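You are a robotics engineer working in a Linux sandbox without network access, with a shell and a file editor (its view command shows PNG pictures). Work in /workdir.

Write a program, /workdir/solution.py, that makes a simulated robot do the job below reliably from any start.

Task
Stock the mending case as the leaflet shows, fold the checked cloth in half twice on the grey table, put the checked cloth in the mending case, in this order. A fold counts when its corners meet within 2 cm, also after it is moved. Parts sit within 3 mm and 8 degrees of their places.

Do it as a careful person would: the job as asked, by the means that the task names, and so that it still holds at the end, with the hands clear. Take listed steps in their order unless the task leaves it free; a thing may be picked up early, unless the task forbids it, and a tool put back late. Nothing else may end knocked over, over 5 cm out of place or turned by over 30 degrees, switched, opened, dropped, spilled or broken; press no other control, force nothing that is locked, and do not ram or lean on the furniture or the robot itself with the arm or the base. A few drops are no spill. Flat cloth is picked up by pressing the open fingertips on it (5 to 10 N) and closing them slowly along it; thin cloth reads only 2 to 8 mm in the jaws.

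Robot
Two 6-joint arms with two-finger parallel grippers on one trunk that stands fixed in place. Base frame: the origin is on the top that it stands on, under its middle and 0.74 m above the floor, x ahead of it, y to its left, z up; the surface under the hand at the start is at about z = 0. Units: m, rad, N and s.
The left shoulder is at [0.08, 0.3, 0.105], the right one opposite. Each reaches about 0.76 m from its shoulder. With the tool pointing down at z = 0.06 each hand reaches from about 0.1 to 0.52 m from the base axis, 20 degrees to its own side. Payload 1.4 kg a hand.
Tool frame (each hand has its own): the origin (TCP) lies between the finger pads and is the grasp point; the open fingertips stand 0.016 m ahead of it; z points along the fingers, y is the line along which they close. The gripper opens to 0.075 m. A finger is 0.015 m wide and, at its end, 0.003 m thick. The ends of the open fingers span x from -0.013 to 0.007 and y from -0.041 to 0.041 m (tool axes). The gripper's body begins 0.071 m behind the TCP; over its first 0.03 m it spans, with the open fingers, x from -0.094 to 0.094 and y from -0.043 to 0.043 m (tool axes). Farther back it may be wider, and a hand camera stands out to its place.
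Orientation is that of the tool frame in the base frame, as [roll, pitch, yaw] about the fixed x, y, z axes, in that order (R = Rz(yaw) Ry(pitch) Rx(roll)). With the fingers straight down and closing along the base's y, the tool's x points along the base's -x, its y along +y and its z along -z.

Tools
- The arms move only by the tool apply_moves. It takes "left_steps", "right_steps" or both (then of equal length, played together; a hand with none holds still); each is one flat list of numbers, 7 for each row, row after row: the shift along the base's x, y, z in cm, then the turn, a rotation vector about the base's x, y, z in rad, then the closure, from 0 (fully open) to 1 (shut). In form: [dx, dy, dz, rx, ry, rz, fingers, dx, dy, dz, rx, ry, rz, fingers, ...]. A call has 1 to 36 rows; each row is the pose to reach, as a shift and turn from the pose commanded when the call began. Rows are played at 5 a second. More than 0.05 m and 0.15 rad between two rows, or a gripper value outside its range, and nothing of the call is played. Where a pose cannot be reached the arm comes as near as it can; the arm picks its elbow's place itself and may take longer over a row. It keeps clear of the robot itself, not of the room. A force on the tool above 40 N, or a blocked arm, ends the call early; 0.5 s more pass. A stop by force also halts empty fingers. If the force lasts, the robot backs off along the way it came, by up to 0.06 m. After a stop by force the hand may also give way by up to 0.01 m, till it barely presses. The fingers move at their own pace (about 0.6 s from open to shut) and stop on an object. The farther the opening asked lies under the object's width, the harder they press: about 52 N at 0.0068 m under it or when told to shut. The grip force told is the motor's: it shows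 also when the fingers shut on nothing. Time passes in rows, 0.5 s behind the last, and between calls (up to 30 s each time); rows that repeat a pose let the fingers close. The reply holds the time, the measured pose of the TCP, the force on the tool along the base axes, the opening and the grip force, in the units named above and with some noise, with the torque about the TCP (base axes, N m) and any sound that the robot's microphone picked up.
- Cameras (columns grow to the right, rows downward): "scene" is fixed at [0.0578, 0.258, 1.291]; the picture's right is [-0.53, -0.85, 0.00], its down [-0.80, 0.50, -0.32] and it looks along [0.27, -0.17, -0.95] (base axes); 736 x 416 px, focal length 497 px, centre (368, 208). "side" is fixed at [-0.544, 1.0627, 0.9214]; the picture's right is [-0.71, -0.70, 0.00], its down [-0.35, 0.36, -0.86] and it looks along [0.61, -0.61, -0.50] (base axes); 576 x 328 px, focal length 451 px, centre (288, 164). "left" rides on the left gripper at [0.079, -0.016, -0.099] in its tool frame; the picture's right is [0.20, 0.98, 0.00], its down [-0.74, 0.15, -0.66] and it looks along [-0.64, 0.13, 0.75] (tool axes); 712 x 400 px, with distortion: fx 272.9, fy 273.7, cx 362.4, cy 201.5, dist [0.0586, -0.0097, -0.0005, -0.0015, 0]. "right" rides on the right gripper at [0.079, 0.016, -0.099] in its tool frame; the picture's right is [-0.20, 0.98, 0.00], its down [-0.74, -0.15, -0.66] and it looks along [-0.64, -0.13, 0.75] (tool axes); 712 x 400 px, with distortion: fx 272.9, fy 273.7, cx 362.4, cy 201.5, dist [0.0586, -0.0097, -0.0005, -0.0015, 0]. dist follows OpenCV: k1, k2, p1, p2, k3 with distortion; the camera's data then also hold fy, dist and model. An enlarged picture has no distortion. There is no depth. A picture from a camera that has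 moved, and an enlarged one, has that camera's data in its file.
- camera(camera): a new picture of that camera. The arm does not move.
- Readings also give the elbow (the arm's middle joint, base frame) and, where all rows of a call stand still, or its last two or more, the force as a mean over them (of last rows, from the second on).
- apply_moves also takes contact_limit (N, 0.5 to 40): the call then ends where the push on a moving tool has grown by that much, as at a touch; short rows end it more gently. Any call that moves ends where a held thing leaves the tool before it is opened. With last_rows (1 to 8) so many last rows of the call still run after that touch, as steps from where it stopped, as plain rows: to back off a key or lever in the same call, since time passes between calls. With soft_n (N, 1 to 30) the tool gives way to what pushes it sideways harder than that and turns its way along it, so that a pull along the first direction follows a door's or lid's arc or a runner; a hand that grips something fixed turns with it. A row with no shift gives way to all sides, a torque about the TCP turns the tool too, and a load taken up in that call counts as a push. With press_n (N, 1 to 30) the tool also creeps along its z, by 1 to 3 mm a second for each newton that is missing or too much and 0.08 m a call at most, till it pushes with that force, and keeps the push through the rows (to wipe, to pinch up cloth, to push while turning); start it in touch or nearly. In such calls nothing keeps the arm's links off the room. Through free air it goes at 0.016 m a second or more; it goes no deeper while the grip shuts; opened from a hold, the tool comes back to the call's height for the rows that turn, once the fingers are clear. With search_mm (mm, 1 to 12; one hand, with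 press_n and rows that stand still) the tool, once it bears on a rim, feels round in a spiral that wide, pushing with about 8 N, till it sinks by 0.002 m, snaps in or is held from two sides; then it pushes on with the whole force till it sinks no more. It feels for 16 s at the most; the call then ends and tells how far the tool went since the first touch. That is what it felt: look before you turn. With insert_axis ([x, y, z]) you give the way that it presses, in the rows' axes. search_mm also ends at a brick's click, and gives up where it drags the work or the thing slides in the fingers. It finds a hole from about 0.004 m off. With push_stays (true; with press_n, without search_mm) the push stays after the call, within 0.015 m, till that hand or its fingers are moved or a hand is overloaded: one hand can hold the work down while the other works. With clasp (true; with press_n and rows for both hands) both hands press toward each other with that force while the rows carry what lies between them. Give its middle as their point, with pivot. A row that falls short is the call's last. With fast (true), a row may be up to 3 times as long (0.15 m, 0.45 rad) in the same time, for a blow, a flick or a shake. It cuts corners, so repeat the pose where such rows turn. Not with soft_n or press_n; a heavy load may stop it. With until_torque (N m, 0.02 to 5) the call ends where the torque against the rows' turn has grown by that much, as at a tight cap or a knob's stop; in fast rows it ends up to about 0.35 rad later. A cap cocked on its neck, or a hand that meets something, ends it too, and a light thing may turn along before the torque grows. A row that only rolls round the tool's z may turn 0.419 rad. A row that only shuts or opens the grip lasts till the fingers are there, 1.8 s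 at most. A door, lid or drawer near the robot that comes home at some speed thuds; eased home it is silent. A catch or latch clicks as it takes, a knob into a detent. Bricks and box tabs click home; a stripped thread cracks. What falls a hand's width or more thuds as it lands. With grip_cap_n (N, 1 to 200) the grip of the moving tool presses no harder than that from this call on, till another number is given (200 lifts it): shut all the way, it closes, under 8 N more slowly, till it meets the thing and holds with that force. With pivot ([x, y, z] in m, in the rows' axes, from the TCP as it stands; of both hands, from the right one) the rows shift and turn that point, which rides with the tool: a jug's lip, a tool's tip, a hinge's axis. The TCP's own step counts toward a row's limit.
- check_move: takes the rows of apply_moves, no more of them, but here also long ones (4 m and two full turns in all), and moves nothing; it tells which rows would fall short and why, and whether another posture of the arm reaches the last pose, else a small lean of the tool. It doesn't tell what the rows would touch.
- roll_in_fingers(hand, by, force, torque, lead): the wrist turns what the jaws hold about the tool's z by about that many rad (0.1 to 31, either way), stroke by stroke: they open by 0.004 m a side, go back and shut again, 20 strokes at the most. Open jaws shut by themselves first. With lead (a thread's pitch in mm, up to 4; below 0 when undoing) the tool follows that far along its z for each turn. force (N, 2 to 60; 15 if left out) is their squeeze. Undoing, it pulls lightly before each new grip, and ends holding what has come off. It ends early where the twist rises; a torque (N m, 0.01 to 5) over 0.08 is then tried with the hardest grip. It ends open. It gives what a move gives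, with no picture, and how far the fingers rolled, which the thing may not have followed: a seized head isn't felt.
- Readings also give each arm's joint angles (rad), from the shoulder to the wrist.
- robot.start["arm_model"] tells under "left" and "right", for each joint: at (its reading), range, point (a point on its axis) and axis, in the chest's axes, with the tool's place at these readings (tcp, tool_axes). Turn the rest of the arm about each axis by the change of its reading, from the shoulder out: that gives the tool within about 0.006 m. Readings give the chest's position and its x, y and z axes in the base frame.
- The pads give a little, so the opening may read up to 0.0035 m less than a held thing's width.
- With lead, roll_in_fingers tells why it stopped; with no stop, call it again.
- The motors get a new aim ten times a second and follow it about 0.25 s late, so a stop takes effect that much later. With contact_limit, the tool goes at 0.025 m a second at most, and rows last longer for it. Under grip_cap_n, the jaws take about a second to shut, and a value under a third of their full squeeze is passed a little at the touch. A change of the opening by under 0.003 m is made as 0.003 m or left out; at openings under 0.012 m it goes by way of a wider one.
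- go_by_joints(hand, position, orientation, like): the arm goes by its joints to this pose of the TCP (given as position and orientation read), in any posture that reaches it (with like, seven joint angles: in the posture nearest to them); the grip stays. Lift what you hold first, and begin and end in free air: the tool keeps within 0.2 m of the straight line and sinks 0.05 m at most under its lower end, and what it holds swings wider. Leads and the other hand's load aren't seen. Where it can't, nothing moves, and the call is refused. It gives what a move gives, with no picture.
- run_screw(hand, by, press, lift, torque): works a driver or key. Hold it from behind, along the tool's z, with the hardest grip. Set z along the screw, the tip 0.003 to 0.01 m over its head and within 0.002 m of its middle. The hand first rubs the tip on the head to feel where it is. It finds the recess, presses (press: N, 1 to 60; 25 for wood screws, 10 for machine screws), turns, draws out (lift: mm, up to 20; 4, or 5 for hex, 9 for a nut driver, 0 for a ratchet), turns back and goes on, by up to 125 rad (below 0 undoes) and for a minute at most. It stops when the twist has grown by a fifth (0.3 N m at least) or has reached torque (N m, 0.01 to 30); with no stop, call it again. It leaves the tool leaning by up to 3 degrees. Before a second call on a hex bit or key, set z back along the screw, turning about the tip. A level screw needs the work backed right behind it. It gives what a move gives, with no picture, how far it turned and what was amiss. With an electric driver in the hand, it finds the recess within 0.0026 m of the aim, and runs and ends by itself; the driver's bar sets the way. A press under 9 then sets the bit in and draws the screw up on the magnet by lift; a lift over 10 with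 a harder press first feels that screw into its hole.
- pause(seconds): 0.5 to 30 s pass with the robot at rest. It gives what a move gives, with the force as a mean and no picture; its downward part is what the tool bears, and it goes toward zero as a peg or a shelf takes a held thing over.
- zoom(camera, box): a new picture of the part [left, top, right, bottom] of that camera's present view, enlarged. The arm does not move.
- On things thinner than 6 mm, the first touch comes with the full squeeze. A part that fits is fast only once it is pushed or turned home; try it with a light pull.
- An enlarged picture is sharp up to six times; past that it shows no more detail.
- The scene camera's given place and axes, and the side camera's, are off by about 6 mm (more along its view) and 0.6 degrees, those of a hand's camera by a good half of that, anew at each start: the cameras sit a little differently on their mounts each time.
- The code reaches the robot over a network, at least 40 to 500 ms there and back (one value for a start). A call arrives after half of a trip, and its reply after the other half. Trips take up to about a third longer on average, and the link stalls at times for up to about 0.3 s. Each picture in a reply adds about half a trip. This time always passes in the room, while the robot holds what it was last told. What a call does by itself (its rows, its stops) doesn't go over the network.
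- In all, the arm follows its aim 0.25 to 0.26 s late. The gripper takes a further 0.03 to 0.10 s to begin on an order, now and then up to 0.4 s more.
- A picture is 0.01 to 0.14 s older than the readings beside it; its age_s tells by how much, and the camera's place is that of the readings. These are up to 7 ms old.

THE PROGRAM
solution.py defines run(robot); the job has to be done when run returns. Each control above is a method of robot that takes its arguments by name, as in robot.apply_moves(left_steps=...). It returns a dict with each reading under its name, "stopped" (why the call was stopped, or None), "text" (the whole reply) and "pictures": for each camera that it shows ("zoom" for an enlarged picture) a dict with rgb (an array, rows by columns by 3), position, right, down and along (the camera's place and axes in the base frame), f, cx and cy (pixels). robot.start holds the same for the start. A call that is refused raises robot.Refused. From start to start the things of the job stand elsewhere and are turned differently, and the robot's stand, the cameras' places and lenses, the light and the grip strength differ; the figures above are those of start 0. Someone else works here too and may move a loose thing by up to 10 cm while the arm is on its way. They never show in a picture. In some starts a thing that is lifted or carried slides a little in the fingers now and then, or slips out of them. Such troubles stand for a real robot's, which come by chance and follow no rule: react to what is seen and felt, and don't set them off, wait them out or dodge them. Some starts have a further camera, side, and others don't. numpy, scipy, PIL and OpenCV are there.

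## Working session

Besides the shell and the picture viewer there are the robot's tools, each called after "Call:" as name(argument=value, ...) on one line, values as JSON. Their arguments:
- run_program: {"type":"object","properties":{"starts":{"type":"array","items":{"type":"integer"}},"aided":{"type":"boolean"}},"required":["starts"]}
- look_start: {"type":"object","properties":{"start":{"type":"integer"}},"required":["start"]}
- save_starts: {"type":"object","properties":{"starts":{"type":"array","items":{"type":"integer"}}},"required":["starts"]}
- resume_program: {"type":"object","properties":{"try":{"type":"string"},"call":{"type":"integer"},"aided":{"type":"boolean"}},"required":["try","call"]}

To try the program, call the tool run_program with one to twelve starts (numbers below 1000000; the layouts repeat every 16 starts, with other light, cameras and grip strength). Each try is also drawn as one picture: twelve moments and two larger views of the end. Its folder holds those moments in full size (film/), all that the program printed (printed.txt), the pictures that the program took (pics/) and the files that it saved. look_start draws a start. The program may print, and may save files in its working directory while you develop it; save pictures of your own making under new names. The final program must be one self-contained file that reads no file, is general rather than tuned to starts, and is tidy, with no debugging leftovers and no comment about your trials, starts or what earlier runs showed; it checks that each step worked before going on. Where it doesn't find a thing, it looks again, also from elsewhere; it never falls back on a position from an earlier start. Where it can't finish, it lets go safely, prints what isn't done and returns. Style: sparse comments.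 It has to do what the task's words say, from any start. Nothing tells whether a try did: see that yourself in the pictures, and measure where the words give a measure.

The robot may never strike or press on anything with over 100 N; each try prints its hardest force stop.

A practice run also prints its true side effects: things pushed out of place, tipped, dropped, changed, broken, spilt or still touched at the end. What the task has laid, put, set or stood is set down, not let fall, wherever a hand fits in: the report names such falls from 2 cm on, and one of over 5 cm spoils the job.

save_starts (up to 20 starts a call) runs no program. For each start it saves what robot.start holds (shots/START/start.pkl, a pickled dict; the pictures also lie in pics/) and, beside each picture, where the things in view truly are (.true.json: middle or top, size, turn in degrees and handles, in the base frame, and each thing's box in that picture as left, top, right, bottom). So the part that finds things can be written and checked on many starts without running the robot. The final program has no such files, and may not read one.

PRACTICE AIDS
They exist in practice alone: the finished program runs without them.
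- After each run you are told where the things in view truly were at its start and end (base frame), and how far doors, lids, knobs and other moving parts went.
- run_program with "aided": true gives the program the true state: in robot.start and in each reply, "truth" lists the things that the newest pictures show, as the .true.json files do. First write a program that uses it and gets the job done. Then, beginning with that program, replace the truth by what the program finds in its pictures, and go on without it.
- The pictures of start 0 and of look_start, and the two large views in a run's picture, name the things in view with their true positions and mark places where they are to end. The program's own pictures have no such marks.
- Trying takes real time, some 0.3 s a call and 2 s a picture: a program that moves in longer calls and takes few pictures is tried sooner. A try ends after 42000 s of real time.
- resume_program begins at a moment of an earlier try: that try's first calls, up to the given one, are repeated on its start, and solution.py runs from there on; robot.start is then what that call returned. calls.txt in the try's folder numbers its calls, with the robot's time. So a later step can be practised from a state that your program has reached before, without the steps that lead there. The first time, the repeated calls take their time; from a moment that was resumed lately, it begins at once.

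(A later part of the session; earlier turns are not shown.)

```bash
cd /workdir && cat > e.py <<'E'
from ed import *
f='7_cloth.py'
sub(f,'TILT, LANDING = .35, -.0235','TILT, LANDING = .35, -.027')
sub(f,'''        self.insets = dict(zip(self.arms, np.add(self.INSETS, [-.002, .002])))
''','''        self.insets[self.rig.left] -= .002
''')
sub(f,'''        right, onward, usual, towed, sign = self.rig.right, -.055, self.LANDING, 0, None
''','''        right, onward, usual, towed, shortfalls = self.rig.right, -.058, self.LANDING, 0, []
''')
sub(f,'''            if sign is None:
''','''            if not shortfalls:
''')
sub(f,'''            landing = usual + .82 * self.shortfall(sign)
''','''            shortfalls.append(self.shortfall(sign))
            landing = usual + .82 * np.median(shortfalls[-3:])
''')
sub(f,"'landing', landing * 1000, sign)","'landing', landing * 1000, shortfalls[-1] * 820)")
E
python3 e.py; python3 bx.py x/var.py x/c20.py && python3 -u mock.py 6 | grep -v TIGHT | tail -8 | cut -c1-200
```

```text
2796 lines
== 6
17 30s  slide [0.3   0.168 0.   ] -0.2 left right [0.33 0.34 0.29 0.29] [0.33 0.1  0.25 0.06] expect sheet [307. 173.] 0.02 [340. 340.] 0.93
70 155s  slide [0.2404 0.135  0.    ] -1.3508 left right [0.32 0.3  0.41 0.19] [0.32 0.06 0.18 0.14] expect sheet [296. 167.] -1.27 [166. 333.] 1.00
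86 189s  slide [0.2404 0.135  0.    ] -0.0795 left right [0.41 0.2  0.36 0.16] [0.18 0.13 0.12 0.11] expect sheet [249. 139.] -1.34 [166. 333.] 1.00
109 243s  CRASH TypeError('<lambda>() takes 2 positional arguments but 3 were given') [('run', 2785), ('persist', 2626), ('fold_twice', 2513), ('fold', 2505), ('make', 2334), ('track_lying_end', 2282)
```

```bash
cd /workdir && grep -n "cloth_evidence\|stripe_phase" mock.py | cut -c1-200
```

```text
26:    G['find_corner']=lambda v,g,*a,**k:g; G['dev_now']=lambda *a:None; G['save_state']=lambda *a:None; G['true_corners']=lambda r:None; G['stripe_phase']=lambda *a:complex(-1,.5)
36:    G['find_sheet']=fs; G['fit_checks']=lambda v,c,s,r:(1,c[:3,3],c[:3,:2].T); G['margin']=lambda *a:np.random.rand()*.025; G['cloth_evidence']=lambda v,p:-np.ones(len(p))
```

```bash
cd /workdir && sed -i "26s/\$/; G['edge_normal']=lambda v,c,a,b:G['rot'](.06*G['Z'])@a/" mock.py && for s in 6 2; do python3 -u mock.py $s | tail -22 | cut -c1-170; done
```

```text
35 67s  TIGHT r ['make', 'take_up', 'pinch', 'squeeze'] -4 [ 0.52 -0.03  0.02] own 211 range 0.43
36 71s  TIGHT r ['make', 'take_up', 'pinch', 'carry'] -4 [ 0.5  -0.03  0.02] own 206 range 0.39
37 73s  TIGHT r ['fold', 'make', 'go', 'carry'] 5 [ 0.49 -0.02  0.03] own 209 range 0.41
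70 155s  slide [0.2404 0.135  0.    ] -1.3508 left right [0.32 0.3  0.41 0.19] [0.32 0.06 0.18 0.14] expect sheet [296. 167.] -1.27 [166. 333.] 1.00
79 172s  TIGHT r ['take_places', 'gets_to', 'travel', 'follow'] 91 [-0.01 -0.34  0.38] own 97 range 0.01
86 189s  slide [0.2404 0.135  0.    ] -0.0795 left right [0.41 0.2  0.36 0.16] [0.18 0.13 0.12 0.11] expect sheet [249. 139.] -1.34 [166. 333.] 1.00
101 222s  TIGHT r ['fold', 'make', 'take_up', 'pinch'] -13 [ 0.42 -0.05  0.01] own 205 range 0.38
102 224s  TIGHT r ['fold', 'make', 'take_up', 'pinch'] -11 [ 0.4  -0.05  0.01] own 202 range 0.37
103 225s  TIGHT r ['make', 'take_up', 'pinch', 'squeeze'] -11 [ 0.4  -0.05  0.01] own 199 range 0.36
104 229s  TIGHT r ['make', 'take_up', 'pinch', 'carry'] -8 [ 0.39 -0.06  0.02] own 198 range 0.36
105 231s  TIGHT r ['take_up', 'missed', 'go', 'carry'] 5 [ 0.39 -0.05  0.03] own 202 range 0.38
119 274s  TIGHT l ['make', 'stroke_open', 'go', 'carry'] 194 [-0.1   0.42  0.28] own -7 range 0.19
120 277s  TIGHT l ['stroke_open', 'stroke', 'go', 'carry'] 217 [0.21 0.19 0.06] own -4 range 0.41
123 284s  TIGHT l ['stroke_open', 'stroke', 'pin_and_open', 'carry'] 208 [0.19 0.16 0.11] own -4 range 0.34
124 287s  TIGHT l ['make', 'stroke_open', 'leave', 'carry'] 223 [0.19 0.19 0.07] own -4 range 0.17
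148 340s  slide [0.415  0.1332 0.    ] -1.5817 left [0.3  0.19 0.49 0.19] expect sheet [434. 149.] -1.52 [166. 166.] 1.00
155 355s  TROUBLE the folded cloth is not where it was seen [('persist', 2626), ('stow', 2599), ('draw_in', 2570), ('pinch_peak', 2531)]
170 380s  TROUBLE the folded cloth is not where it was seen [('persist', 2626), ('stow', 2599), ('draw_in', 2570), ('pinch_peak', 2531)]
181 398s  TROUBLE the folded cloth is not where it was seen [('persist', 2626), ('stow', 2599), ('draw_in', 2570), ('pinch_peak', 2531)]
192 415s  TROUBLE the folded cloth is not where it was seen [('persist', 2626), ('stow', 2599), ('draw_in', 2570), ('pinch_peak', 2531)]
203 432s  TROUBLE the folded cloth is not where it was seen [('persist', 2626), ('stow', 2599), ('draw_in', 2570), ('pinch_peak', 2531)]
205 432s  CRASH Trouble('the folded cloth is not where it was seen') [('run', 2795), ('persist', 2631), ('persist', 2626), ('stow', 2599), ('draw_in', 2570), ('pinch_peak
== 2
17 28s  slide [0.3    0.0378 0.    ] -0.2 left right [0.29 0.11 0.29 0.16] [ 0.29 -0.13  0.25 -0.07] expect sheet [302.  31.] 0.03 [340. 340.] 0.93
41 83s  TIGHT l ['fold', 'make', 'go', 'carry'] 10 [-0.01  0.36  0.38] own 123 range 0.31
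70 154s  slide [0.28   0.0178 0.    ] -1.5708 left right [0.32 0.17 0.4  0.02] [ 0.32 -0.07  0.16  0.02] expect sheet [283.  18.] -1.50 [166. 333.] 1.00
98 221s  TIGHT l ['settle', 'settle', 'quiver', 'follow'] 12 [0.01 0.37 0.35] own 75 range 0.43
103 236s  TIGHT l ['make', 'stroke_open', 'go', 'carry'] -1 [0.01 0.38 0.35] own 51 range 0.44
104 239s  TIGHT l ['stroke_open', 'stroke', 'go', 'carry'] 5 [0.   0.37 0.35] own 61 range 0.61
108 249s  TIGHT l ['make', 'stroke_open', 'leave', 'carry'] -7 [-0.04  0.37  0.36] own 23 range 0.68
113 259s  TIGHT l ['make', 'stroke_open', 'travel', 'follow'] -4 [-0.03  0.37  0.37] own 28 range 0.35
134 307s  slide [ 0.3782 -0.0928  0.    ] -1.5572 right [ 0.38  0.03  0.4  -0.14] expect sheet [380. -88.] -1.50 [166. 166.] 1.00
141 318s  TROUBLE the folded cloth is not where it was seen [('persist', 2626), ('stow', 2599), ('draw_in', 2570), ('pinch_peak', 2531)]
148 328s  TROUBLE the folded cloth is not where it was seen [('persist', 2626), ('stow', 2599), ('draw_in', 2570), ('pinch_peak', 2531)]
155 337s  TROUBLE the folded cloth is not where it was seen [('persist', 2626), ('stow', 2599), ('draw_in', 2570), ('pinch_peak', 2531)]
162 347s  TROUBLE the folded cloth is not where it was seen [('persist', 2626), ('stow', 2599), ('draw_in', 2570), ('pinch_peak', 2531)]
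169 356s  TROUBLE the folded cloth is not where it was seen [('persist', 2626), ('stow', 2599), ('draw_in', 2570), ('pinch_peak', 2531)]
171 356s  CRASH Trouble('the folded cloth is not where it was seen') [('run', 2795), ('persist', 2631), ('persist', 2626), ('stow', 2599), ('draw_in', 2570), ('pinch_peak
```

```bash
cd /workdir && sed -n '/^class FirstFold/,/^class SecondFold/p' src/7_cloth.py; grep -n "\.onward" src/7_cloth.py src/dev_hooks.py x/c20.py mock.py | cut -c1-170
```

```text
class FirstFold(Fold):
    """The cloth is lifted and laid down turned over, so that the crease left by the pinch ends up lying flat."""
    LAYERS, INSETS, DEPTHS, SPLAYS, STRETCH = 1, (.021, .021), (.032, .032), (.15, .15), .011
    FORCE, LEAD, PUSH, FARTHEST = 9, 0, 0, -.016
    SHORT, SKEW, ALONG = .015, .019, .009

    def aim_at_other_end(self):
        """Take the corners of the lying end as the goal, as far as the spacing of the held ones allows."""
        (left, right), spacing = self.arms, self.spacing()
        self.see_corners(self.arms, 1, .05)
        dev_held(self.arms); dev_now(self.rig, 'aimed')  #D
        self.corners[right] = self.corners[right] + self.SKEW * self.onward
        across = unit(self.corners[right] - self.corners[left])
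        middle = (self.corners[left] + self.corners[right]) / 2 + self.ALONG * across
        self.onward = np.cross(across, Z)
        self.corners = {left: middle - spacing / 2 * across, right: middle + spacing / 2 * across}
        self.within_reach()

    def make(self, beside):
        self.take_up()
        self.go((.02, .08, .1), (.02, .16, .4))
        self.square_up(beside + [.47, .19, 0], -X)
        self.go((.01, .27, .8), (.01, .34, 1.1), (.01, .34, 1.1))
        self.rig.call('pause', seconds=4)
        dev_now(self.rig, 'hanging')  #D
        self.splays = dict(zip(self.arms, self.SPLAYS))
        self.go((.02, .322, 1.05), (.075, .29, .8), (.2, .16, .3))
        dev_now(self.rig, 'trailing'); dev_look(self.arms)  #D
        self.shift_corners(.045)
        self.go((.115, .12, .1), (.06, .06))
        short = self.SHORT
        self.aim_at_other_end()
        arc = [(short + back, height) for back, height in ((.028, .06), (.011, .032), (.009, .03))]
        self.go(arc[0], arc[1], arc[1])
        self.aim_at_other_end()
        self.go(arc[2], (short + .002, .012))
        self.settle(short, .007)
        dev_now(self.rig, 'down'); dev_look(self.arms)  #D
        gaps = np.array([.008, .02, .035, .05, .05])
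        self.rig.play({arm: ([self.tool(arm, short - .85 * gap, .008, 0, gap) for gap in gaps], gaps) for arm in self.arms})
        dev_now(self.rig, 'wide'); dev_look(self.arms)  #D
        self.go((short - .044, .04, 0, .05), step=.008)
        dev_now(self.rig, 'open'); dev_look(self.arms)  #D
        self.go(*[(short - .007, .04)] * 2, opening=0)
        self.settle(short - .007, .022)
        self.rig.play({arm: ([arm.pressing(self.tool(arm, short - .014 + height / 3, height), force) for height, force in
                              ((.016, 0), (.012, 1), (.008, 2), (.004, 3), (.002, 4), (.002, 4), (.002, 0), (.01, 0))], None) for arm in self.arms})
        dev_now(self.rig, 'flat')  #D
        self.leave()
        return Sheet(pose(np.mean([*self.corners.values()], 0) - CLOTH / 4 * X), [CLOTH / 2, CLOTH])


class SecondFold(Fold):
src/7_cloth.py:156:        self.onward = edge[:3, 0]
src/7_cloth.py:161:        return np.cross(Z, self.onward) * (1 if arm is self.rig.left else -1)
src/7_cloth.py:165:        turn = rot(tilt * np.cross(Z, self.onward))
src/7_cloth.py:167:        point = self.corners[arm] + self.insets[arm] * self.inward(arm) + onward * self.onward
src/7_cloth.py:168:        return at_tip(point + (height + .006 * abs(matrix[2, 0])) * Z + opening / 2 * turn @ self.onward, matrix)
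src/7_cloth.py:179:            corner = find_corner([arm.look(), overview], self.corners[arm], toward * self.onward, self.inward(arm), reach)
src/7_cloth.py:189:        self.corners = {arm: corner + onward * self.onward for arm, corner in self.corners.items()}
src/7_cloth.py:192:        spacing, self.onward = self.spacing() + self.STRETCH, onward
src/7_cloth.py:230:            return arm.pressing(shifted(tool(arm, 0, gap), self.LEAD * self.onward), self.FORCE, self.PUSH * self.onward)
src/7_cloth.py:282:        self.corners[right] = self.corners[right] + self.SKEW * self.onward
src/7_cloth.py:285:        self.onward = np.cross(across, Z)
src/7_cloth.py:348:        behind = tip(right.tool) + grid(span(.006, .002) - .026, span(.03, .002)) @ [self.onward, self.inward(right)]
src/7_cloth.py:362:        corner = find_corner(views, self.corners[right], -self.onward, self.inward(right), reach)
src/7_cloth.py:366:            self.onward = -edge_normal(views, corner, -self.onward, self.inward(right))
src/7_cloth.py:368:            dev('NOTE heading', heading(-self.onward))  #D
src/7_cloth.py:373:        spot = flat(tip(right.tool)) - .055 * self.onward - .008 * self.inward(right) + .016 * Z
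src/7_cloth.py:375:        phase = sign * stripe_phase(right.look(), spot, -self.onward) / np.exp(1j * PI * expected / CHECK)
src/7_cloth.py:389:                second_stripe = self.corners[right] - .02 * self.onward + .025 * self.inward(right)
src/7_cloth.py:390:                sign = -np.sign(stripe_phase(right.look(), second_stripe + 2 * LAYER * Z, -self.onward).real)
src/7_cloth.py:393:            moved = (self.corners[right] - before) @ self.onward
src/7_cloth.py:408:        middle = held + (.28 - held[0]) / self.onward[0] * self.onward
src/7_cloth.py:409:        self.square_up(middle + max(beside[1] + .13 - middle[1], 0) * Y, self.onward)
src/7_cloth.py:410:        dev('NOTE aside', (beside[1] + .13 - middle[1]) * 1000, heading(-self.onward))  #D
src/7_cloth.py:444:        self.onward = rot(PI / 4 * Z) @ self.onward
```

```bash
cd /workdir && cat > e.py <<'E'
from ed import *
f='7_cloth.py'
sub(f,'''def edge_normal(views, corner, along, across):
    """The true direction into the cloth from the edge that runs across from the corner."""
''','''def edge_turn(views, corner, across):
    """How far the edge that runs from the corner is turned from this direction; the cloth lies to its right."""
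''')
sub(f,"corner + grid(steps, reach) @ [along, across], .08)","corner + grid(steps, reach) @ [np.cross(across, Z), across], .08)")
sub(f,"    return unit(along - lines[(beyond - abs(lines[:, 1])).argmax(), 1] * across)","    return -lines[(beyond - abs(lines[:, 1])).argmax(), 1]")
sub(f,'''        point = self.corners[arm] + self.insets[arm] * self.inward(arm) + onward * self.onward
        return at_tip(point + (height + .006 * abs(matrix[2, 0])) * Z + opening / 2 * turn @ self.onward, matrix)
''','''        point = self.insets[arm] * self.inward(arm) + onward * self.onward + (height + .006 * abs(matrix[2, 0])) * Z
        return pose(self.corners[arm], rot(-self.lags[arm] * Z)) @ at_tip(point + opening / 2 * turn @ self.onward, matrix)
''')
sub(f,'''dict(zip(self.arms, self.SPLAYS))

    def inward''','''dict(zip(self.arms, self.SPLAYS))
        self.lags = dict.fromkeys(self.arms, 0.)

    def inward''')
between(f,'    def track_lying_end(','    def shortfall(','''    def track_lying_end(self, reach, lag):
        """Follow the lying end, which the pull drags along and turns. The left hand lags by this share of the turn."""
        left, right = self.arms
        views = [self.overview(), right.look()]
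        corner = find_corner(views, self.corners[right], -self.onward, self.inward(right), reach)
        dev_corner(right, corner)  #D
        if corner is not None:
            turn = edge_turn(views, corner, self.inward(right))
            across = rot((1 - lag) * turn * Z) @ (self.corners[left] - self.corners[right])
            self.corners, self.onward = {left: corner + across, right: corner}, rot(turn * Z) @ self.onward
            self.lags[left] += lag * turn
            dev('NOTE heading', heading(-self.onward))  #D

''')
sub(f,'self.track_lying_end(.05, chase=True)','self.track_lying_end(.05, lag=0)')
sub(f,'self.track_lying_end()','self.track_lying_end(.03, lag=1)')
sub(f,'''        self.onward = rot(PI / 4 * Z) @ self.onward
''','''        self.lags[left] = -PI / 4
''')
sub('3_room.py','''        # No camera sees what stands out from a wall beside the robot.
        beyond = np.interp(local[..., 0], [-.3, -.22], [-.03, .04])
''','''        # No camera sees what stands out from the wall behind the right arm.
        beyond = .04 - np.interp(local[..., 0], [-.3, -.22], [.06, 0]) * (local[..., 1] < 0)
''')
E
python3 e.py; sed -i "s/G\['edge_normal'\]=.*/G['edge_turn']=lambda *a:.06/" mock.py; python3 bx.py x/var.py x/c20.py && for s in 6 2; do python3 -u mock.py $s | grep -v "not where it\|pinch" | tail -7 | cut -c1-150; done
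```

```text
2798 lines
37 73s  TIGHT r ['fold', 'make', 'go', 'carry'] 5 [ 0.49 -0.02  0.03] own 209 range 0.41
70 155s  slide [0.2404 0.135  0.    ] -1.3508 left right [0.32 0.3  0.41 0.19] [0.32 0.06 0.18 0.14] expect sheet [296. 167.] -1.27 [166. 333.] 1.00
79 172s  TIGHT r ['take_places', 'gets_to', 'travel', 'follow'] 99 [0.2  0.03 0.11] own 97 range 0.01
86 189s  slide [0.2404 0.135  0.    ] -0.0795 left right [0.41 0.2  0.36 0.16] [0.18 0.13 0.12 0.11] expect sheet [249. 139.] -1.34 [166. 333.] 1.00
105 231s  TIGHT r ['take_up', 'missed', 'go', 'carry'] 5 [ 0.39 -0.05  0.03] own 202 range 0.38
119 274s  TIGHT l ['make', 'stroke_open', 'go', 'carry'] 205 [0.17 0.15 0.11] own 9 range 0.2
148 341s  slide [0.415  0.1332 0.    ] -1.5817 left [0.3  0.19 0.49 0.19] expect sheet [434. 149.] -1.52 [166. 166.] 1.00
== 2
17 28s  slide [0.3    0.0378 0.    ] -0.2 left right [0.29 0.11 0.29 0.16] [ 0.29 -0.13  0.25 -0.07] expect sheet [302.  31.] 0.03 [340. 340.] 0.93
70 154s  slide [0.28   0.0178 0.    ] -1.5708 left right [0.32 0.17 0.4  0.02] [ 0.32 -0.07  0.16  0.02] expect sheet [283.  18.] -1.50 [166. 333.] 1.
132 305s  slide [ 0.3782 -0.0928  0.    ] -1.5572 right [ 0.38  0.03  0.4  -0.14] expect sheet [380. -88.] -1.50 [166. 166.] 1.00
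```

Call:
run_program(starts=[0,6,405,412,414,415,2,13,403,404,409,408], aided=true)

```text
start 0: the program ran to its end; ended at 553 s after 291 calls; force stops 0; side effects: none; picture: runs/192_start0/film.png
truly, at the start (base frame, m): cotton spool middle [0.608, -0.289, 0.017], turned -85.0 degrees; cotton spool middle [0.57, -0.341, 0.017], turned -99.0 degrees; cotton spool middle [0.171, -0.197, 0.017], turned 55.0 degrees; cotton spool middle [0.337, -0.315, 0.017], turned 88.0 degrees; cotton spool middle [0.617, -0.213, 0.017], turned -111.0 degrees; pin pot middle [0.293, -0.381, 0.013], turned 149.0 degrees; thimble middle [0.333, -0.47, 0.011], turned -112.0 degrees; needle tube middle [0.398, -0.299, 0.031], turned 33.0 degrees; tape measure middle [0.475, -0.467, 0.008], turned -158.0 degrees; checked cloth middle [0.386, 0.232, 0.001], its own corners [[0.227, 0.417, 0.002], [0.205, 0.084, 0.001], [0.536, 0.055, 0.001], [0.559, 0.388, 0.001]], 100% lying open; grey table top [0.348, 0.08, 0.0], turned -90.0 degrees; mending case top [0.441, -0.142, 0.005], turned -90.0 degrees; mending case middle [0.398, -0.142, 0.017], turned -90.0 degrees; mending kit leaflet middle [0.647, 0.203, 0.143], turned -90.0 degrees
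truly, at the end (base frame, m): cotton spool middle [0.608, -0.289, 0.017], turned -85.0 degrees; cotton spool middle [0.57, -0.341, 0.017], turned -99.0 degrees; cotton spool middle [0.171, -0.197, 0.017], turned 55.0 degrees; cotton spool middle [0.337, -0.315, 0.017], turned 88.0 degrees; cotton spool middle [0.617, -0.213, 0.017], turned -111.0 degrees; pin pot middle [0.293, -0.381, 0.013], turned 149.0 degrees; thimble middle [0.333, -0.47, 0.011], turned -112.0 degrees; needle tube middle [0.398, -0.299, 0.031], turned 33.0 degrees; tape measure middle [0.475, -0.467, 0.008], turned -158.0 degrees; checked cloth middle [0.454, -0.156, 0.01], its own corners [[0.373, -0.089, 0.019], [0.37, -0.081, 0.006], [0.373, -0.075, 0.007], [0.371, -0.086, 0.019]], 28% lying open; grey table top [0.348, 0.08, 0.0], turned -90.0 degrees; mending case top [0.441, -0.142, 0.005], turned -90.0 degrees; mending case middle [0.398, -0.142, 0.017], turned -90.0 degrees; mending kit leaflet middle [0.647, 0.203, 0.143], turned -90.0 degrees

start 6: the program ran to its end; ended at 527 s after 382 calls; force stops 0; side effects: none; picture: runs/192_start6/film.png
truly, at the start (base frame, m): cotton spool middle [0.381, -0.362, 0.017], turned -148.0 degrees; cotton spool middle [0.199, -0.219, 0.017], turned 176.0 degrees; cotton spool middle [0.358, -0.48, 0.017], turned -150.0 degrees; cotton spool middle [0.137, -0.377, 0.017], turned 28.0 degrees; cotton spool middle [0.444, -0.449, 0.017], turned 179.0 degrees; pin pot middle [0.237, -0.303, 0.013], turned 19.0 degrees; thimble middle [0.129, -0.243, 0.011], turned -41.0 degrees; needle tube middle [0.496, -0.3, 0.031], turned -67.0 degrees; tape measure middle [0.555, -0.318, 0.008], turned -37.0 degrees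; checked cloth middle [0.4, 0.235, 0.001], its own corners [[0.222, 0.401, 0.002], [0.237, 0.067, 0.001], [0.569, 0.076, 0.001], [0.554, 0.409, 0.001]], 100% lying open; grey table top [0.348, 0.08, 0.0], turned -90.0 degrees; mending case top [0.441, -0.142, 0.005], turned -90.0 degrees; mending case middle [0.398, -0.142, 0.017], turned -90.0 degrees; mending kit leaflet middle [0.666, 0.253, 0.143], turned -89.0 degrees
truly, at the end (base frame, m): cotton spool middle [0.381, -0.362, 0.017], turned -148.0 degrees; cotton spool middle [0.199, -0.219, 0.017], turned 176.0 degrees; cotton spool middle [0.358, -0.48, 0.017], turned -150.0 degrees; cotton spool middle [0.137, -0.377, 0.017], turned 28.0 degrees; pin pot middle [0.237, -0.303, 0.013], turned 19.0 degrees; thimble middle [0.129, -0.243, 0.011], turned -41.0 degrees; needle tube middle [0.496, -0.3, 0.031], turned -67.0 degrees; tape measure middle [0.555, -0.318, 0.008], turned -37.0 degrees; checked cloth middle [0.45, -0.161, 0.01], its own corners [[0.365, -0.096, 0.019], [0.364, -0.091, 0.006], [0.366, -0.083, 0.007], [0.363, -0.092, 0.019]], 28% lying open; grey table top [0.348, 0.08, 0.0], turned -90.0 degrees; mending case top [0.441, -0.142, 0.005], turned -90.0 degrees; mending case middle [0.398, -0.142, 0.017], turned -90.0 degrees

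start 405: the program ran to its end; ended at 559 s after 397 calls; force stops 0; side effects: none; picture: runs/192_start405/film.png
truly, at the start (base frame, m): cotton spool middle [0.391, -0.34, 0.017], turned 119.0 degrees; cotton spool middle [0.42, -0.41, 0.017], turned 96.0 degrees; cotton spool middle [0.271, -0.38, 0.017], turned 52.0 degrees; cotton spool middle [0.318, -0.478, 0.017], turned -21.0 degrees; cotton spool middle [0.153, -0.262, 0.017], turned 86.0 degrees; pin pot middle [0.335, -0.321, 0.013], turned 126.0 degrees; thimble middle [0.583, -0.333, 0.011], turned 71.0 degrees; needle tube middle [0.445, -0.316, 0.031], turned 153.0 degrees; tape measure middle [0.223, -0.44, 0.008], turned 131.0 degrees; checked cloth middle [0.365, 0.21, 0.001], its own corners [[0.146, 0.317, 0.002], [0.257, 0.003, 0.001], [0.572, 0.107, 0.001], [0.461, 0.422, 0.001]], 100% lying open; mending case top [0.441, -0.142, 0.005], turned -90.0 degrees; mending case middle [0.398, -0.142, 0.017], turned -90.0 degrees; mending kit leaflet middle [0.662, 0.301, 0.143], turned -94.0 degrees
truly, at the end (base frame, m): cotton spool middle [0.391, -0.34, 0.017], turned 119.0 degrees; cotton spool middle [0.42, -0.41, 0.017], turned 96.0 degrees; cotton spool middle [0.271, -0.38, 0.017], turned 52.0 degrees; cotton spool middle [0.318, -0.478, 0.017], turned -21.0 degrees; cotton spool middle [0.153, -0.262, 0.017], turned 86.0 degrees; pin pot middle [0.335, -0.321, 0.013], turned 126.0 degrees; thimble middle [0.583, -0.333, 0.011], turned 71.0 degrees; needle tube middle [0.445, -0.316, 0.031], turned 153.0 degrees; tape measure middle [0.223, -0.44, 0.008], turned 131.0 degrees; checked cloth middle [0.442, -0.143, 0.01], its own corners [[0.363,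 -0.065, 0.017], [0.364, -0.064, 0.006], [0.366, -0.06, 0.007], [0.363, -0.063, 0.011]], 26% lying open; grey table top [0.348, 0.08, 0.0], turned -90.0 degrees; mending case top [0.441, -0.142, 0.005], turned -90.0 degrees; mending case middle [0.398, -0.142, 0.017], turned -90.0 degrees

start 412: the program ran to its end; ended at 481 s after 294 calls; force stops 0; side effects: none; picture: runs/192_start412/film.png
truly, at the start (base frame, m): cotton spool middle [0.262, -0.296, 0.017], turned -46.0 degrees; cotton spool middle [0.373, -0.397, 0.017], turned -142.0 degrees; cotton spool middle [0.131, -0.433, 0.017], turned -128.0 degrees; cotton spool middle [0.579, -0.356, 0.017], turned -25.0 degrees; cotton spool middle [0.436, -0.303, 0.017], turned 135.0 degrees; pin pot middle [0.485, -0.388, 0.013], turned 57.0 degrees; thimble middle [0.306, -0.489, 0.011], turned -143.0 degrees; needle tube middle [0.636, -0.378, 0.031], turned 104.0 degrees; tape measure middle [0.141, -0.214, 0.008], turned 153.0 degrees; checked cloth middle [0.353, 0.18, 0.001], its own corners [[0.157, 0.325, 0.002], [0.21, -0.005, 0.001], [0.539, 0.041, 0.001], [0.487, 0.37, 0.001]], 100% lying open; grey table top [0.348, 0.08, 0.0], turned -90.0 degrees; mending case top [0.441, -0.142, 0.005], turned -90.0 degrees; mending case middle [0.398, -0.142, 0.017], turned -90.0 degrees; mending kit leaflet middle [0.664, 0.196, 0.143], turned -93.0 degrees
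truly, at the end (base frame, m): cotton spool middle [0.262, -0.296, 0.017], turned -46.0 degrees; cotton spool middle [0.373, -0.397, 0.017], turned -142.0 degrees; cotton spool middle [0.131, -0.433, 0.017], turned -128.0 degrees; cotton spool middle [0.579, -0.356, 0.017], turned -25.0 degrees; cotton spool middle [0.436, -0.303, 0.017], turned 135.0 degrees; pin pot middle [0.485, -0.388, 0.013], turned 57.0 degrees; thimble middle [0.306, -0.489, 0.011], turned -143.0 degrees; needle tube middle [0.636, -0.378, 0.031], turned 104.0 degrees; tape measure middle [0.141, -0.214, 0.008], turned 153.0 degrees; checked cloth middle [0.447, -0.153, 0.01], its own corners [[0.361, -0.089, 0.018], [0.365, -0.083, 0.006], [0.371, -0.071, 0.006], [0.36, -0.076, 0.015]], 28% lying open; grey table top [0.348, 0.08, 0.0], turned -90.0 degrees; mending case top [0.441, -0.142, 0.005], turned -90.0 degrees; mending case middle [0.398, -0.142, 0.017], turned -90.0 degrees; mending kit leaflet middle [0.664, 0.196, 0.143], turned -93.0 degrees

start 414: the program ran to its end; ended at 453 s after 297 calls; force stops 0; side effects: none; picture: runs/192_start414/film.png
truly, at the start (base frame, m): cotton spool middle [0.465, -0.314, 0.017], turned 29.0 degrees; cotton spool middle [0.592, -0.308, 0.017], turned -33.0 degrees; cotton spool middle [0.27, -0.454, 0.017], turned 60.0 degrees; cotton spool middle [0.146, -0.342, 0.017], turned 137.0 degrees; cotton spool middle [0.273, -0.372, 0.017], turned 65.0 degrees; pin pot middle [0.342, -0.43, 0.013], turned 57.0 degrees; thimble middle [0.162, -0.124, 0.011], turned 9.0 degrees; needle tube middle [0.473, -0.396, 0.031], turned -18.0 degrees; tape measure middle [0.331, -0.327, 0.008], turned -177.0 degrees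; checked cloth middle [0.369, 0.211, 0.001], its own corners [[0.194, 0.38, 0.002], [0.203, 0.046, 0.001], [0.536, 0.049, 0.001], [0.526, 0.383, 0.001]], 100% lying open; grey table top [0.348, 0.08, 0.0], turned -90.0 degrees; mending case top [0.441, -0.142, 0.005], turned -90.0 degrees; mending case middle [0.398, -0.142, 0.017], turned -90.0 degrees; mending kit leaflet middle [0.674, 0.284, 0.143], turned -91.0 degrees
truly, at the end (base frame, m): cotton spool middle [0.465, -0.314, 0.017], turned 29.0 degrees; cotton spool middle [0.592, -0.308, 0.017], turned -33.0 degrees; cotton spool middle [0.27, -0.454, 0.017], turned 60.0 degrees; cotton spool middle [0.146, -0.342, 0.017], turned 137.0 degrees; cotton spool middle [0.273, -0.372, 0.017], turned 65.0 degrees; pin pot middle [0.342, -0.43, 0.013], turned 57.0 degrees; thimble middle [0.162, -0.124, 0.011], turned 9.0 degrees; needle tube middle [0.473, -0.396, 0.031], turned -18.0 degrees; tape measure middle [0.331, -0.327, 0.008], turned -177.0 degrees; checked cloth middle [0.444, -0.15, 0.012], its own corners [[0.357, -0.089, 0.016], [0.356, -0.086, 0.006], [0.362, -0.082, 0.007], [0.36, -0.081, 0.015]], 25% lying open; grey table top [0.348, 0.08, 0.0], turned -90.0 degrees; mending case top [0.441, -0.142, 0.005], turned -90.0 degrees; mending case middle [0.398, -0.142, 0.017], turned -90.0 degrees

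start 415: the program ran to its end; ended at 615 s after 345 calls; force stops 0; side effects: none; picture: runs/192_start415/film.png
truly, at the start (base frame, m): cotton spool middle [0.34, -0.462, 0.017], turned 42.0 degrees; cotton spool middle [0.438, -0.356, 0.017], turned 110.0 degrees; cotton spool middle [0.577, -0.315, 0.017], turned -36.0 degrees; cotton spool middle [0.215, -0.371, 0.017], turned 172.0 degrees; cotton spool middle [0.581, -0.475, 0.017], turned 101.0 degrees; pin pot middle [0.191, -0.281, 0.013], turned -2.0 degrees; thimble middle [0.186, -0.18, 0.011], turned -105.0 degrees; tape measure middle [0.149, -0.461, 0.008], turned -81.0 degrees; checked cloth middle [0.335, 0.195, 0.001], its own corners [[0.136, 0.335, 0.002], [0.197, 0.007, 0.001], [0.525, 0.061, 0.001], [0.464, 0.389, 0.001]], 100% lying open; grey table top [0.348, 0.08, 0.0], turned -90.0 degrees; mending case top [0.441, -0.142, 0.005], turned -90.0 degrees; mending case middle [0.398, -0.142, 0.017], turned -90.0 degrees; mending kit leaflet middle [0.659, 0.2, 0.143], turned -88.0 degrees
truly, at the end (base frame, m): cotton spool middle [0.34, -0.462, 0.017], turned 42.0 degrees; cotton spool middle [0.577, -0.315, 0.017], turned -36.0 degrees; cotton spool middle [0.581, -0.475, 0.017], turned 101.0 degrees; pin pot middle [0.191, -0.281, 0.013], turned -2.0 degrees; thimble middle [0.186, -0.18, 0.011], turned -105.0 degrees; needle tube middle [0.269, -0.467, 0.031], turned -115.0 degrees; tape measure middle [0.149, -0.461, 0.008], turned -81.0 degrees; checked cloth middle [0.449, -0.165, 0.014], its own corners [[0.362, -0.121, 0.016], [0.364, -0.112, 0.006], [0.367, -0.108, 0.007], [0.367, -0.087, 0.012]], 25% lying open; grey table top [0.348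, 0.08, 0.0], turned -90.0 degrees; mending case top [0.441, -0.142, 0.005], turned -90.0 degrees; mending case middle [0.398, -0.142, 0.017], turned -90.0 degrees; mending kit leaflet middle [0.659, 0.2, 0.143], turned -88.0 degrees

start 2: the program ran to its end; ended at 454 s after 324 calls; force stops 0; side effects: none; picture: runs/192_start2/film.png
truly, at the start (base frame, m): cotton spool middle [0.306, -0.59, 0.017], turned 42.0 degrees; cotton spool middle [0.118, -0.582, 0.017], turned -128.0 degrees; cotton spool middle [0.396, -0.587, 0.017], turned -150.0 degrees; cotton spool middle [-0.015, -0.398, 0.017], turned 23.0 degrees; cotton spool middle [0.114, -0.524, 0.017], turned 66.0 degrees; pin pot middle [0.403, -0.642, 0.013], turned 72.0 degrees; thimble middle [0.24, -0.616, 0.011], turned 137.0 degrees; needle tube middle [0.537, -0.478, 0.031], turned -17.0 degrees; tape measure middle [0.127, -0.659, 0.008], turned 171.0 degrees; checked cloth middle [0.277, -0.04, 0.001], its own corners [[0.059, 0.07, 0.002], [0.166, -0.246, 0.001], [0.483, -0.146, 0.001], [0.377, 0.17, 0.001]], 100% lying open; grey table top [0.298, -0.17, 0.0], turned -90.0 degrees; mending case top [0.391, -0.392, 0.005], turned -90.0 degrees; mending case middle [0.348, -0.392, 0.017], turned -90.0 degrees; mending kit leaflet middle [0.613, -0.023, 0.143], turned -88.0 degrees
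truly, at the end (base frame, m): cotton spool middle [0.306, -0.59, 0.017], turned 42.0 degrees; cotton spool middle [0.118, -0.582, 0.017], turned -128.0 degrees; cotton spool middle [0.396, -0.587, 0.017], turned -150.0 degrees; cotton spool middle [-0.015, -0.398, 0.017], turned 23.0 degrees; cotton spool middle [0.114, -0.524, 0.017], turned 66.0 degrees; pin pot middle [0.403, -0.642, 0.013], turned 72.0 degrees; thimble middle [0.24, -0.616, 0.011], turned 137.0 degrees; needle tube middle [0.537, -0.478, 0.031], turned -17.0 degrees; tape measure middle [0.127, -0.659, 0.008], turned 171.0 degrees; checked cloth middle [0.412, -0.405, 0.01], its own corners [[0.338, -0.323, 0.018], [0.337, -0.331, 0.006], [0.339, -0.324, 0.007], [0.341, -0.313, 0.017]], 27% lying open; grey table top [0.298, -0.17, 0.0], turned -90.0 degrees; mending case top [0.391, -0.392, 0.005], turned -90.0 degrees; mending case middle [0.348, -0.392, 0.017], turned -90.0 degrees; mending kit leaflet middle [0.613, -0.023, 0.143], turned -88.0 degrees

start 13: the program ran to its end; ended at 413 s after 275 calls; force stops 0; side effects: none; picture: runs/192_start13/film.png
truly, at the start (base frame, m): cotton spool middle [0.056, -0.473, 0.017], turned -27.0 degrees; cotton spool middle [0.288, -0.62, 0.017], turned 107.0 degrees; cotton spool middle [0.468, -0.498, 0.017], turned 150.0 degrees; cotton spool middle [0.14, -0.47, 0.017], turned 128.0 degrees; cotton spool middle [0.198, -0.545, 0.017], turned -156.0 degrees; pin pot middle [0.396, -0.567, 0.013], turned 113.0 degrees; thimble middle [0.585, -0.343, 0.011], turned 150.0 degrees; needle tube middle [0.487, -0.581, 0.031], turned -117.0 degrees; tape measure middle [0.256, -0.475, 0.008], turned 70.0 degrees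; checked cloth middle [0.334, 0.066, 0.001], its own corners [[0.168, 0.244, 0.002], [0.159, -0.089, 0.001], [0.491, -0.105, 0.001], [0.5, 0.229, 0.001]], 100% lying open; grey table top [0.298, -0.07, 0.0], turned -90.0 degrees; mending case top [0.391, -0.292, 0.005], turned -90.0 degrees; mending kit leaflet middle [0.613, 0.055, 0.143], turned -87.0 degrees
truly, at the end (base frame, m): cotton spool middle [0.056, -0.473, 0.017], turned -27.0 degrees; cotton spool middle [0.288, -0.62, 0.017], turned 107.0 degrees; cotton spool middle [0.468, -0.498, 0.017], turned 150.0 degrees; cotton spool middle [0.14, -0.47, 0.017], turned 128.0 degrees; cotton spool middle [0.198, -0.545, 0.017], turned -156.0 degrees; pin pot middle [0.396, -0.567, 0.013], turned 113.0 degrees; thimble middle [0.585, -0.343, 0.011], turned 150.0 degrees; needle tube middle [0.487, -0.581, 0.031], turned -117.0 degrees; tape measure middle [0.256, -0.475, 0.008], turned 70.0 degrees; checked cloth middle [0.407, -0.308, 0.01], its own corners [[0.329, -0.235, 0.019], [0.327, -0.231, 0.006], [0.326, -0.225, 0.008], [0.328, -0.23, 0.019]], 28% lying open; grey table top [0.298, -0.07, 0.0], turned -90.0 degrees; mending case top [0.391, -0.292, 0.005], turned -90.0 degrees; mending kit leaflet middle [0.613, 0.055, 0.143], turned -87.0 degrees

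start 403: the program ran to its end; ended at 384 s after 278 calls; force stops 0; side effects: none; picture: runs/192_start403/film.png
truly, at the start (base frame, m): cotton spool middle [0.429, -0.584, 0.017], turned 102.0 degrees; cotton spool middle [0.557, -0.492, 0.017], turned -61.0 degrees; cotton spool middle [0.473, -0.566, 0.017], turned -85.0 degrees; cotton spool middle [-0.007, -0.446, 0.017], turned 120.0 degrees; cotton spool middle [0.31, -0.71, 0.017], turned 102.0 degrees; pin pot middle [0.603, -0.441, 0.013], turned -161.0 degrees; thimble middle [0.214, -0.69, 0.011], turned 23.0 degrees; needle tube middle [0.584, -0.56, 0.031], turned -131.0 degrees; tape measure middle [0.243, -0.606, 0.008], turned 13.0 degrees; checked cloth middle [0.323, -0.017, 0.001], its own corners [[0.105, 0.092, 0.002], [0.213, -0.224, 0.001], [0.529, -0.122, 0.001], [0.421, 0.194, 0.001]], 100% lying open; grey table top [0.298, -0.17, 0.0], turned -90.0 degrees; mending case top [0.391, -0.392, 0.005], turned -90.0 degrees; mending kit leaflet middle [0.614, 0.011, 0.143], turned -91.0 degrees; mending case middle [0.348, -0.392, 0.017], turned -90.0 degrees
truly, at the end (base frame, m): cotton spool middle [0.429, -0.584, 0.017], turned 102.0 degrees; cotton spool middle [0.557, -0.492, 0.017], turned -61.0 degrees; cotton spool middle [0.473, -0.566, 0.017], turned -85.0 degrees; cotton spool middle [-0.007, -0.446, 0.017], turned 120.0 degrees; cotton spool middle [0.31, -0.71, 0.017], turned 102.0 degrees; pin pot middle [0.603, -0.441, 0.013], turned -161.0 degrees; thimble middle [0.214, -0.69, 0.011], turned 23.0 degrees; needle tube middle [0.584, -0.56, 0.031], turned -131.0 degrees; tape measure middle [0.243, -0.606, 0.008], turned 13.0 degrees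; checked cloth middle [0.409, -0.403, 0.01], its own corners [[0.341, -0.32, 0.018], [0.338, -0.318, 0.006], [0.34, -0.312, 0.007], [0.339, -0.315, 0.016]], 27% lying open; grey table top [0.298, -0.17, 0.0], turned -90.0 degrees; mending case top [0.391, -0.392, 0.005], turned -90.0 degrees; mending kit leaflet middle [0.614, 0.011, 0.143], turned -91.0 degrees; mending case middle [0.348, -0.392, 0.017], turned -90.0 degrees

start 404: the program ran to its end; ended at 450 s after 279 calls; force stops 0; side effects: none; picture: runs/192_start404/film.png
truly, at the start (base frame, m): cotton spool middle [0.238, -0.55, 0.017], turned -22.0 degrees; cotton spool middle [0.297, -0.564, 0.017], turned -26.0 degrees; cotton spool middle [0.179, -0.671, 0.017], turned -90.0 degrees; cotton spool middle [0.074, -0.525, 0.017], turned -172.0 degrees; cotton spool middle [0.421, -0.557, 0.017], turned 168.0 degrees; pin pot middle [0.36, -0.617, 0.013], turned -133.0 degrees; thimble middle [0.366, -0.712, 0.011], turned -142.0 degrees; needle tube middle [0.007, -0.447, 0.031], turned -57.0 degrees; tape measure middle [0.113, -0.59, 0.008], turned 7.0 degrees; checked cloth middle [0.284, -0.082, 0.001], its own corners [[0.092, 0.068, 0.002], [0.136, -0.263, 0.001], [0.466, -0.226, 0.001], [0.423, 0.105, 0.001]], 100% lying open; grey table top [0.298, -0.17, 0.0], turned -90.0 degrees; mending case top [0.391, -0.392, 0.005], turned -90.0 degrees; mending case middle [0.348, -0.392, 0.017], turned -90.0 degrees; mending kit leaflet middle [0.611, -0.083, 0.143], turned -89.0 degrees
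truly, at the end (base frame, m): cotton spool middle [0.238, -0.55, 0.017], turned -22.0 degrees; cotton spool middle [0.297, -0.564, 0.017], turned -26.0 degrees; cotton spool middle [0.179, -0.671, 0.017], turned -90.0 degrees; cotton spool middle [0.074, -0.525, 0.017], turned -172.0 degrees; cotton spool middle [0.421, -0.557, 0.017], turned 168.0 degrees; pin pot middle [0.36, -0.617, 0.013], turned -133.0 degrees; thimble middle [0.366, -0.712, 0.011], turned -142.0 degrees; needle tube middle [0.007, -0.447, 0.031], turned -57.0 degrees; tape measure middle [0.113, -0.59, 0.008], turned 7.0 degrees; checked cloth middle [0.402, -0.389, 0.012], its own corners [[0.322, -0.31, 0.014], [0.334, -0.314, 0.006], [0.33, -0.318, 0.007], [0.323, -0.299, 0.013]], 27% lying open; grey table top [0.298, -0.17, 0.0], turned -90.0 degrees; mending case top [0.391, -0.392, 0.005], turned -90.0 degrees; mending kit leaflet middle [0.611, -0.083, 0.143], turned -89.0 degrees; mending case middle [0.348, -0.392, 0.017], turned -90.0 degrees

start 409: the program ran to its end; ended at 421 s after 287 calls; force stops 0; side effects: none; picture: runs/192_start409/film.png
truly, at the start (base frame, m): cotton spool middle [0.367, -0.557, 0.017], turned -92.0 degrees; cotton spool middle [0.422, -0.606, 0.017], turned 103.0 degrees; cotton spool middle [0.454, -0.67, 0.017], turned 170.0 degrees; cotton spool middle [0.14, -0.508, 0.017], turned 2.0 degrees; cotton spool middle [0.188, -0.489, 0.017], turned 12.0 degrees; pin pot middle [0.661, -0.443, 0.013], turned 84.0 degrees; thimble middle [0.395, -0.515, 0.011], turned 91.0 degrees; needle tube middle [0.45, -0.559, 0.031], turned -173.0 degrees; tape measure middle [0.298, -0.525, 0.008], turned -175.0 degrees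; checked cloth middle [0.336, 0.042, 0.001], its own corners [[0.105, 0.118, 0.002], [0.256, -0.179, 0.001], [0.555, -0.034, 0.001], [0.404, 0.264, 0.001]], 100% lying open; grey table top [0.348, -0.12, 0.0], turned -90.0 degrees; mending case top [0.441, -0.342, 0.005], turned -90.0 degrees; mending kit leaflet middle [0.66, 0.069, 0.143], turned -92.0 degrees; mending case middle [0.398, -0.342, 0.017], turned -90.0 degrees
truly, at the end (base frame, m): cotton spool middle [0.367, -0.557, 0.017], turned -92.0 degrees; cotton spool middle [0.422, -0.606, 0.017], turned 103.0 degrees; cotton spool middle [0.454, -0.67, 0.017], turned 170.0 degrees; cotton spool middle [0.14, -0.508, 0.017], turned 2.0 degrees; cotton spool middle [0.188, -0.489, 0.017], turned 12.0 degrees; pin pot middle [0.661, -0.443, 0.013], turned 84.0 degrees; thimble middle [0.395, -0.515, 0.011], turned 91.0 degrees; needle tube middle [0.45, -0.559, 0.031], turned -173.0 degrees; tape measure middle [0.298, -0.525, 0.008], turned -175.0 degrees; checked cloth middle [0.46, -0.338, 0.011], its own corners [[0.388, -0.268, 0.018], [0.382, -0.262, 0.006], [0.384, -0.252, 0.007], [0.387, -0.257, 0.019]], 27% lying open; grey table top [0.348, -0.12, 0.0], turned -90.0 degrees; mending case top [0.441, -0.342, 0.005], turned -90.0 degrees; mending kit leaflet middle [0.66, 0.069, 0.143], turned -92.0 degrees; mending case middle [0.398, -0.342, 0.017], turned -90.0 degrees

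start 408: the program ran to its end; ended at 583 s after 361 calls; force stops 0; side effects: none; picture: runs/192_start408/film.png
truly, at the start (base frame, m): cotton spool middle [0.224, -0.436, 0.017], turned 161.0 degrees; cotton spool middle [0.141, -0.548, 0.017], turned 29.0 degrees; cotton spool middle [0.245, -0.538, 0.017], turned 99.0 degrees; cotton spool middle [0.599, -0.375, 0.017], turned 159.0 degrees; cotton spool middle [0.349, -0.529, 0.017], turned -36.0 degrees; pin pot middle [0.399, -0.422, 0.013], turned 82.0 degrees; thimble middle [0.494, -0.403, 0.011], turned -43.0 degrees; needle tube middle [0.197, -0.478, 0.031], turned 24.0 degrees; tape measure middle [0.031, -0.447, 0.008], turned 172.0 degrees; checked cloth middle [0.335, 0.129, 0.001], its own corners [[0.145, 0.28, 0.002], [0.186, -0.051, 0.001], [0.516, -0.016, 0.001], [0.475, 0.315, 0.001]], 100% lying open; grey table top [0.298, -0.02, 0.0], turned -90.0 degrees; mending case top [0.391, -0.242, 0.005], turned -90.0 degrees; mending kit leaflet middle [0.611, 0.156, 0.143], turned -86.0 degrees; mending case middle [0.348, -0.242, 0.017], turned -90.0 degrees
truly, at the end (base frame, m): cotton spool middle [0.224, -0.436, 0.017], turned 161.0 degrees; cotton spool middle [0.141, -0.548, 0.017], turned 29.0 degrees; cotton spool middle [0.245, -0.538, 0.017], turned 99.0 degrees; cotton spool middle [0.599, -0.375, 0.017], turned 159.0 degrees; cotton spool middle [0.349, -0.529, 0.017], turned -36.0 degrees; pin pot middle [0.399, -0.422, 0.013], turned 82.0 degrees; thimble middle [0.494, -0.403, 0.011], turned -43.0 degrees; needle tube middle [0.197, -0.478, 0.031], turned 24.0 degrees; tape measure middle [0.031, -0.447, 0.008], turned 172.0 degrees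; checked cloth middle [0.394, -0.24, 0.01], its own corners [[0.311, -0.167, 0.018], [0.318, -0.166, 0.006], [0.321, -0.157, 0.006], [0.311, -0.159, 0.014]], 27% lying open; grey table top [0.298, -0.02, 0.0], turned -90.0 degrees; mending case top [0.391, -0.242, 0.005], turned -90.0 degrees; mending kit leaflet middle [0.611, 0.156, 0.143], turned -86.0 degrees; mending case middle [0.348, -0.242, 0.017], turned -90.0 degrees
```

```bash
cd /workdir; python3 t156.py 192_; for d in runs/192_*; do echo ${d#runs/192_start} $(grep -oE "NOTE (heading|aside) .*" $d/log.txt | awk '{printf "%.2f ",$NF}') $(grep -c TROUBLE $d/log.txt); done; python3 t165.py 192_
```

```text
192/412  near1 hop0 gaps 2.4 1.7 fb  -7.2 past -4.2 lastmove  0.2   7, -8,11  -3,-10, 7 c2x -5 M19 |  12, -7,12  -1, -8, 9 c2x -6 M23 |
192/414  near1 hop0 gaps 2.5 2.7 fb  -2.4 past -5.1 lastmove -0.8   5,  2,10  -2, -2,10 c2x -2 M11 |   5, -2,10  -3,  1, 8 c2x -2 M12 |
192/404  near0 hop0 gaps 2.4 2.4 fb  -1.9 past -3.2 lastmove  0.1  -5,  4, 6 -13, -9, 8 c2x  2 M19 |  -6,-10, 8 -17, -9, 6 c2x  2 M21 |
192/0    near1 hop0 gaps 2.4 2.6 fb  -1.4 past -4.3 lastmove  0.1  11, -1,12   9, -2,12 c2x -3 M17 |  11,  2,12   8,  0,12 c2x -3 M18 |
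192/6    near1 hop0 gaps 2.7 2.5 fb  -0.2 past -3.5 lastmove  0.5   6, -4,12   3, -7,12 c2x -3 M14 |   9,  0,12   5, -2,12 c2x -4 M17 |
192/415  near1 hop0 gaps 2.5 2.5 fb   0.6 past -5.4 lastmove  2.5  14, -4, 8 -21,  2, 6 c2x -2 M36 |  11, -4,10 -23,  2, 6 c2x -2 M34 |
192/13   near0 hop0 gaps 2.8 2.4 fb   1.9 past -3.0 lastmove -0.6   4,  1,14   3, -1,12 c2x -2 M14 |   7,  2,12   2,  2,12 c2x -3 M15 |
192/403  near0 hop0 gaps 2.9 2.7 fb   2.8 past -3.6 lastmove  0.2   5,  1,12   1, -1,10 c2x -2 M12 |   5,  2,12   0,  0,10 c2x -3 M13 |
192/405  near1 hop0 gaps 2.8 2.4 fb   3.6 past -2.7 lastmove -0.2   4, -1,12   2, -3, 6 c2x -1 M12 |   3, -2,10   1, -2, 4 c2x -2 M11 |
192/408  near0 hop0 gaps 2.6 2.4 fb   4.7 past -3.2 lastmove -0.3   0, -5,10   0, -7, 8 c2x -4 M12 |   6, -8,12  -2, -8, 8 c2x -4 M18 |
192/2    near0 hop0 gaps 2.5 2.8 fb   5.2 past  0.6 lastmove -2.5  -4, -4,12 -15, -2, 8 c2x -4 M20 |  -4,  0,12 -14,  3,10 c2x -4 M21 |
192/409  near0 hop0 gaps 2.7 1.9 fb   6.4 past -6.0 lastmove  1.3   6,  1,12   0, -2,14 c2x -4 M15 |  11,  5,12   0,  4,12 c2x -5 M19 |
0 0.21 0.23 0.22 0.27 0.29 0
13 0.05 0.16 0.14 0.21 0.24 0
2 0.01 0.07 0.07 0.08 0.11 0
403 0.06 0.17 0.16 0.25 0.28 0
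404 -0.00 0.12 0.12 0.13 0.13 0
405 0.23 0.26 0.28 0.30 0.29 0
408 0.13 0.17 0.19 0.21 0.20 0
409 0.05 0.21 0.23 0.34 0.33 0.33 0
412 0.22 0.28 0.22 0.24 0.24 0
414 0.22 0.29 0.25 0.40 0.40 0
415 0.23 0.26 0.28 0.30 0.29 0
6 0.23 0.26 0.25 0.28 0.27 0
```

View /workdir/v/a.png

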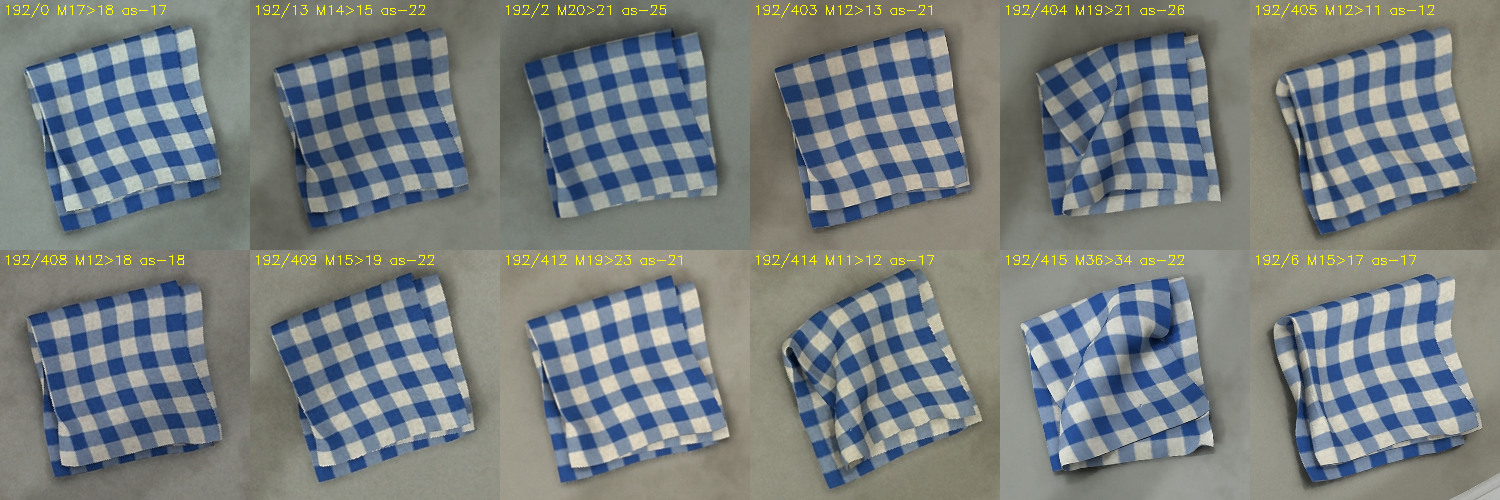

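```bash
cd /workdir && python3 vw.py "dev_look:l:-3 dev_look:l:-2 dev_look:l:-1 dev_step:l:0" 192/404 192/414 192/415 192/0 192/13 192/412
```

```text
(no output)
```

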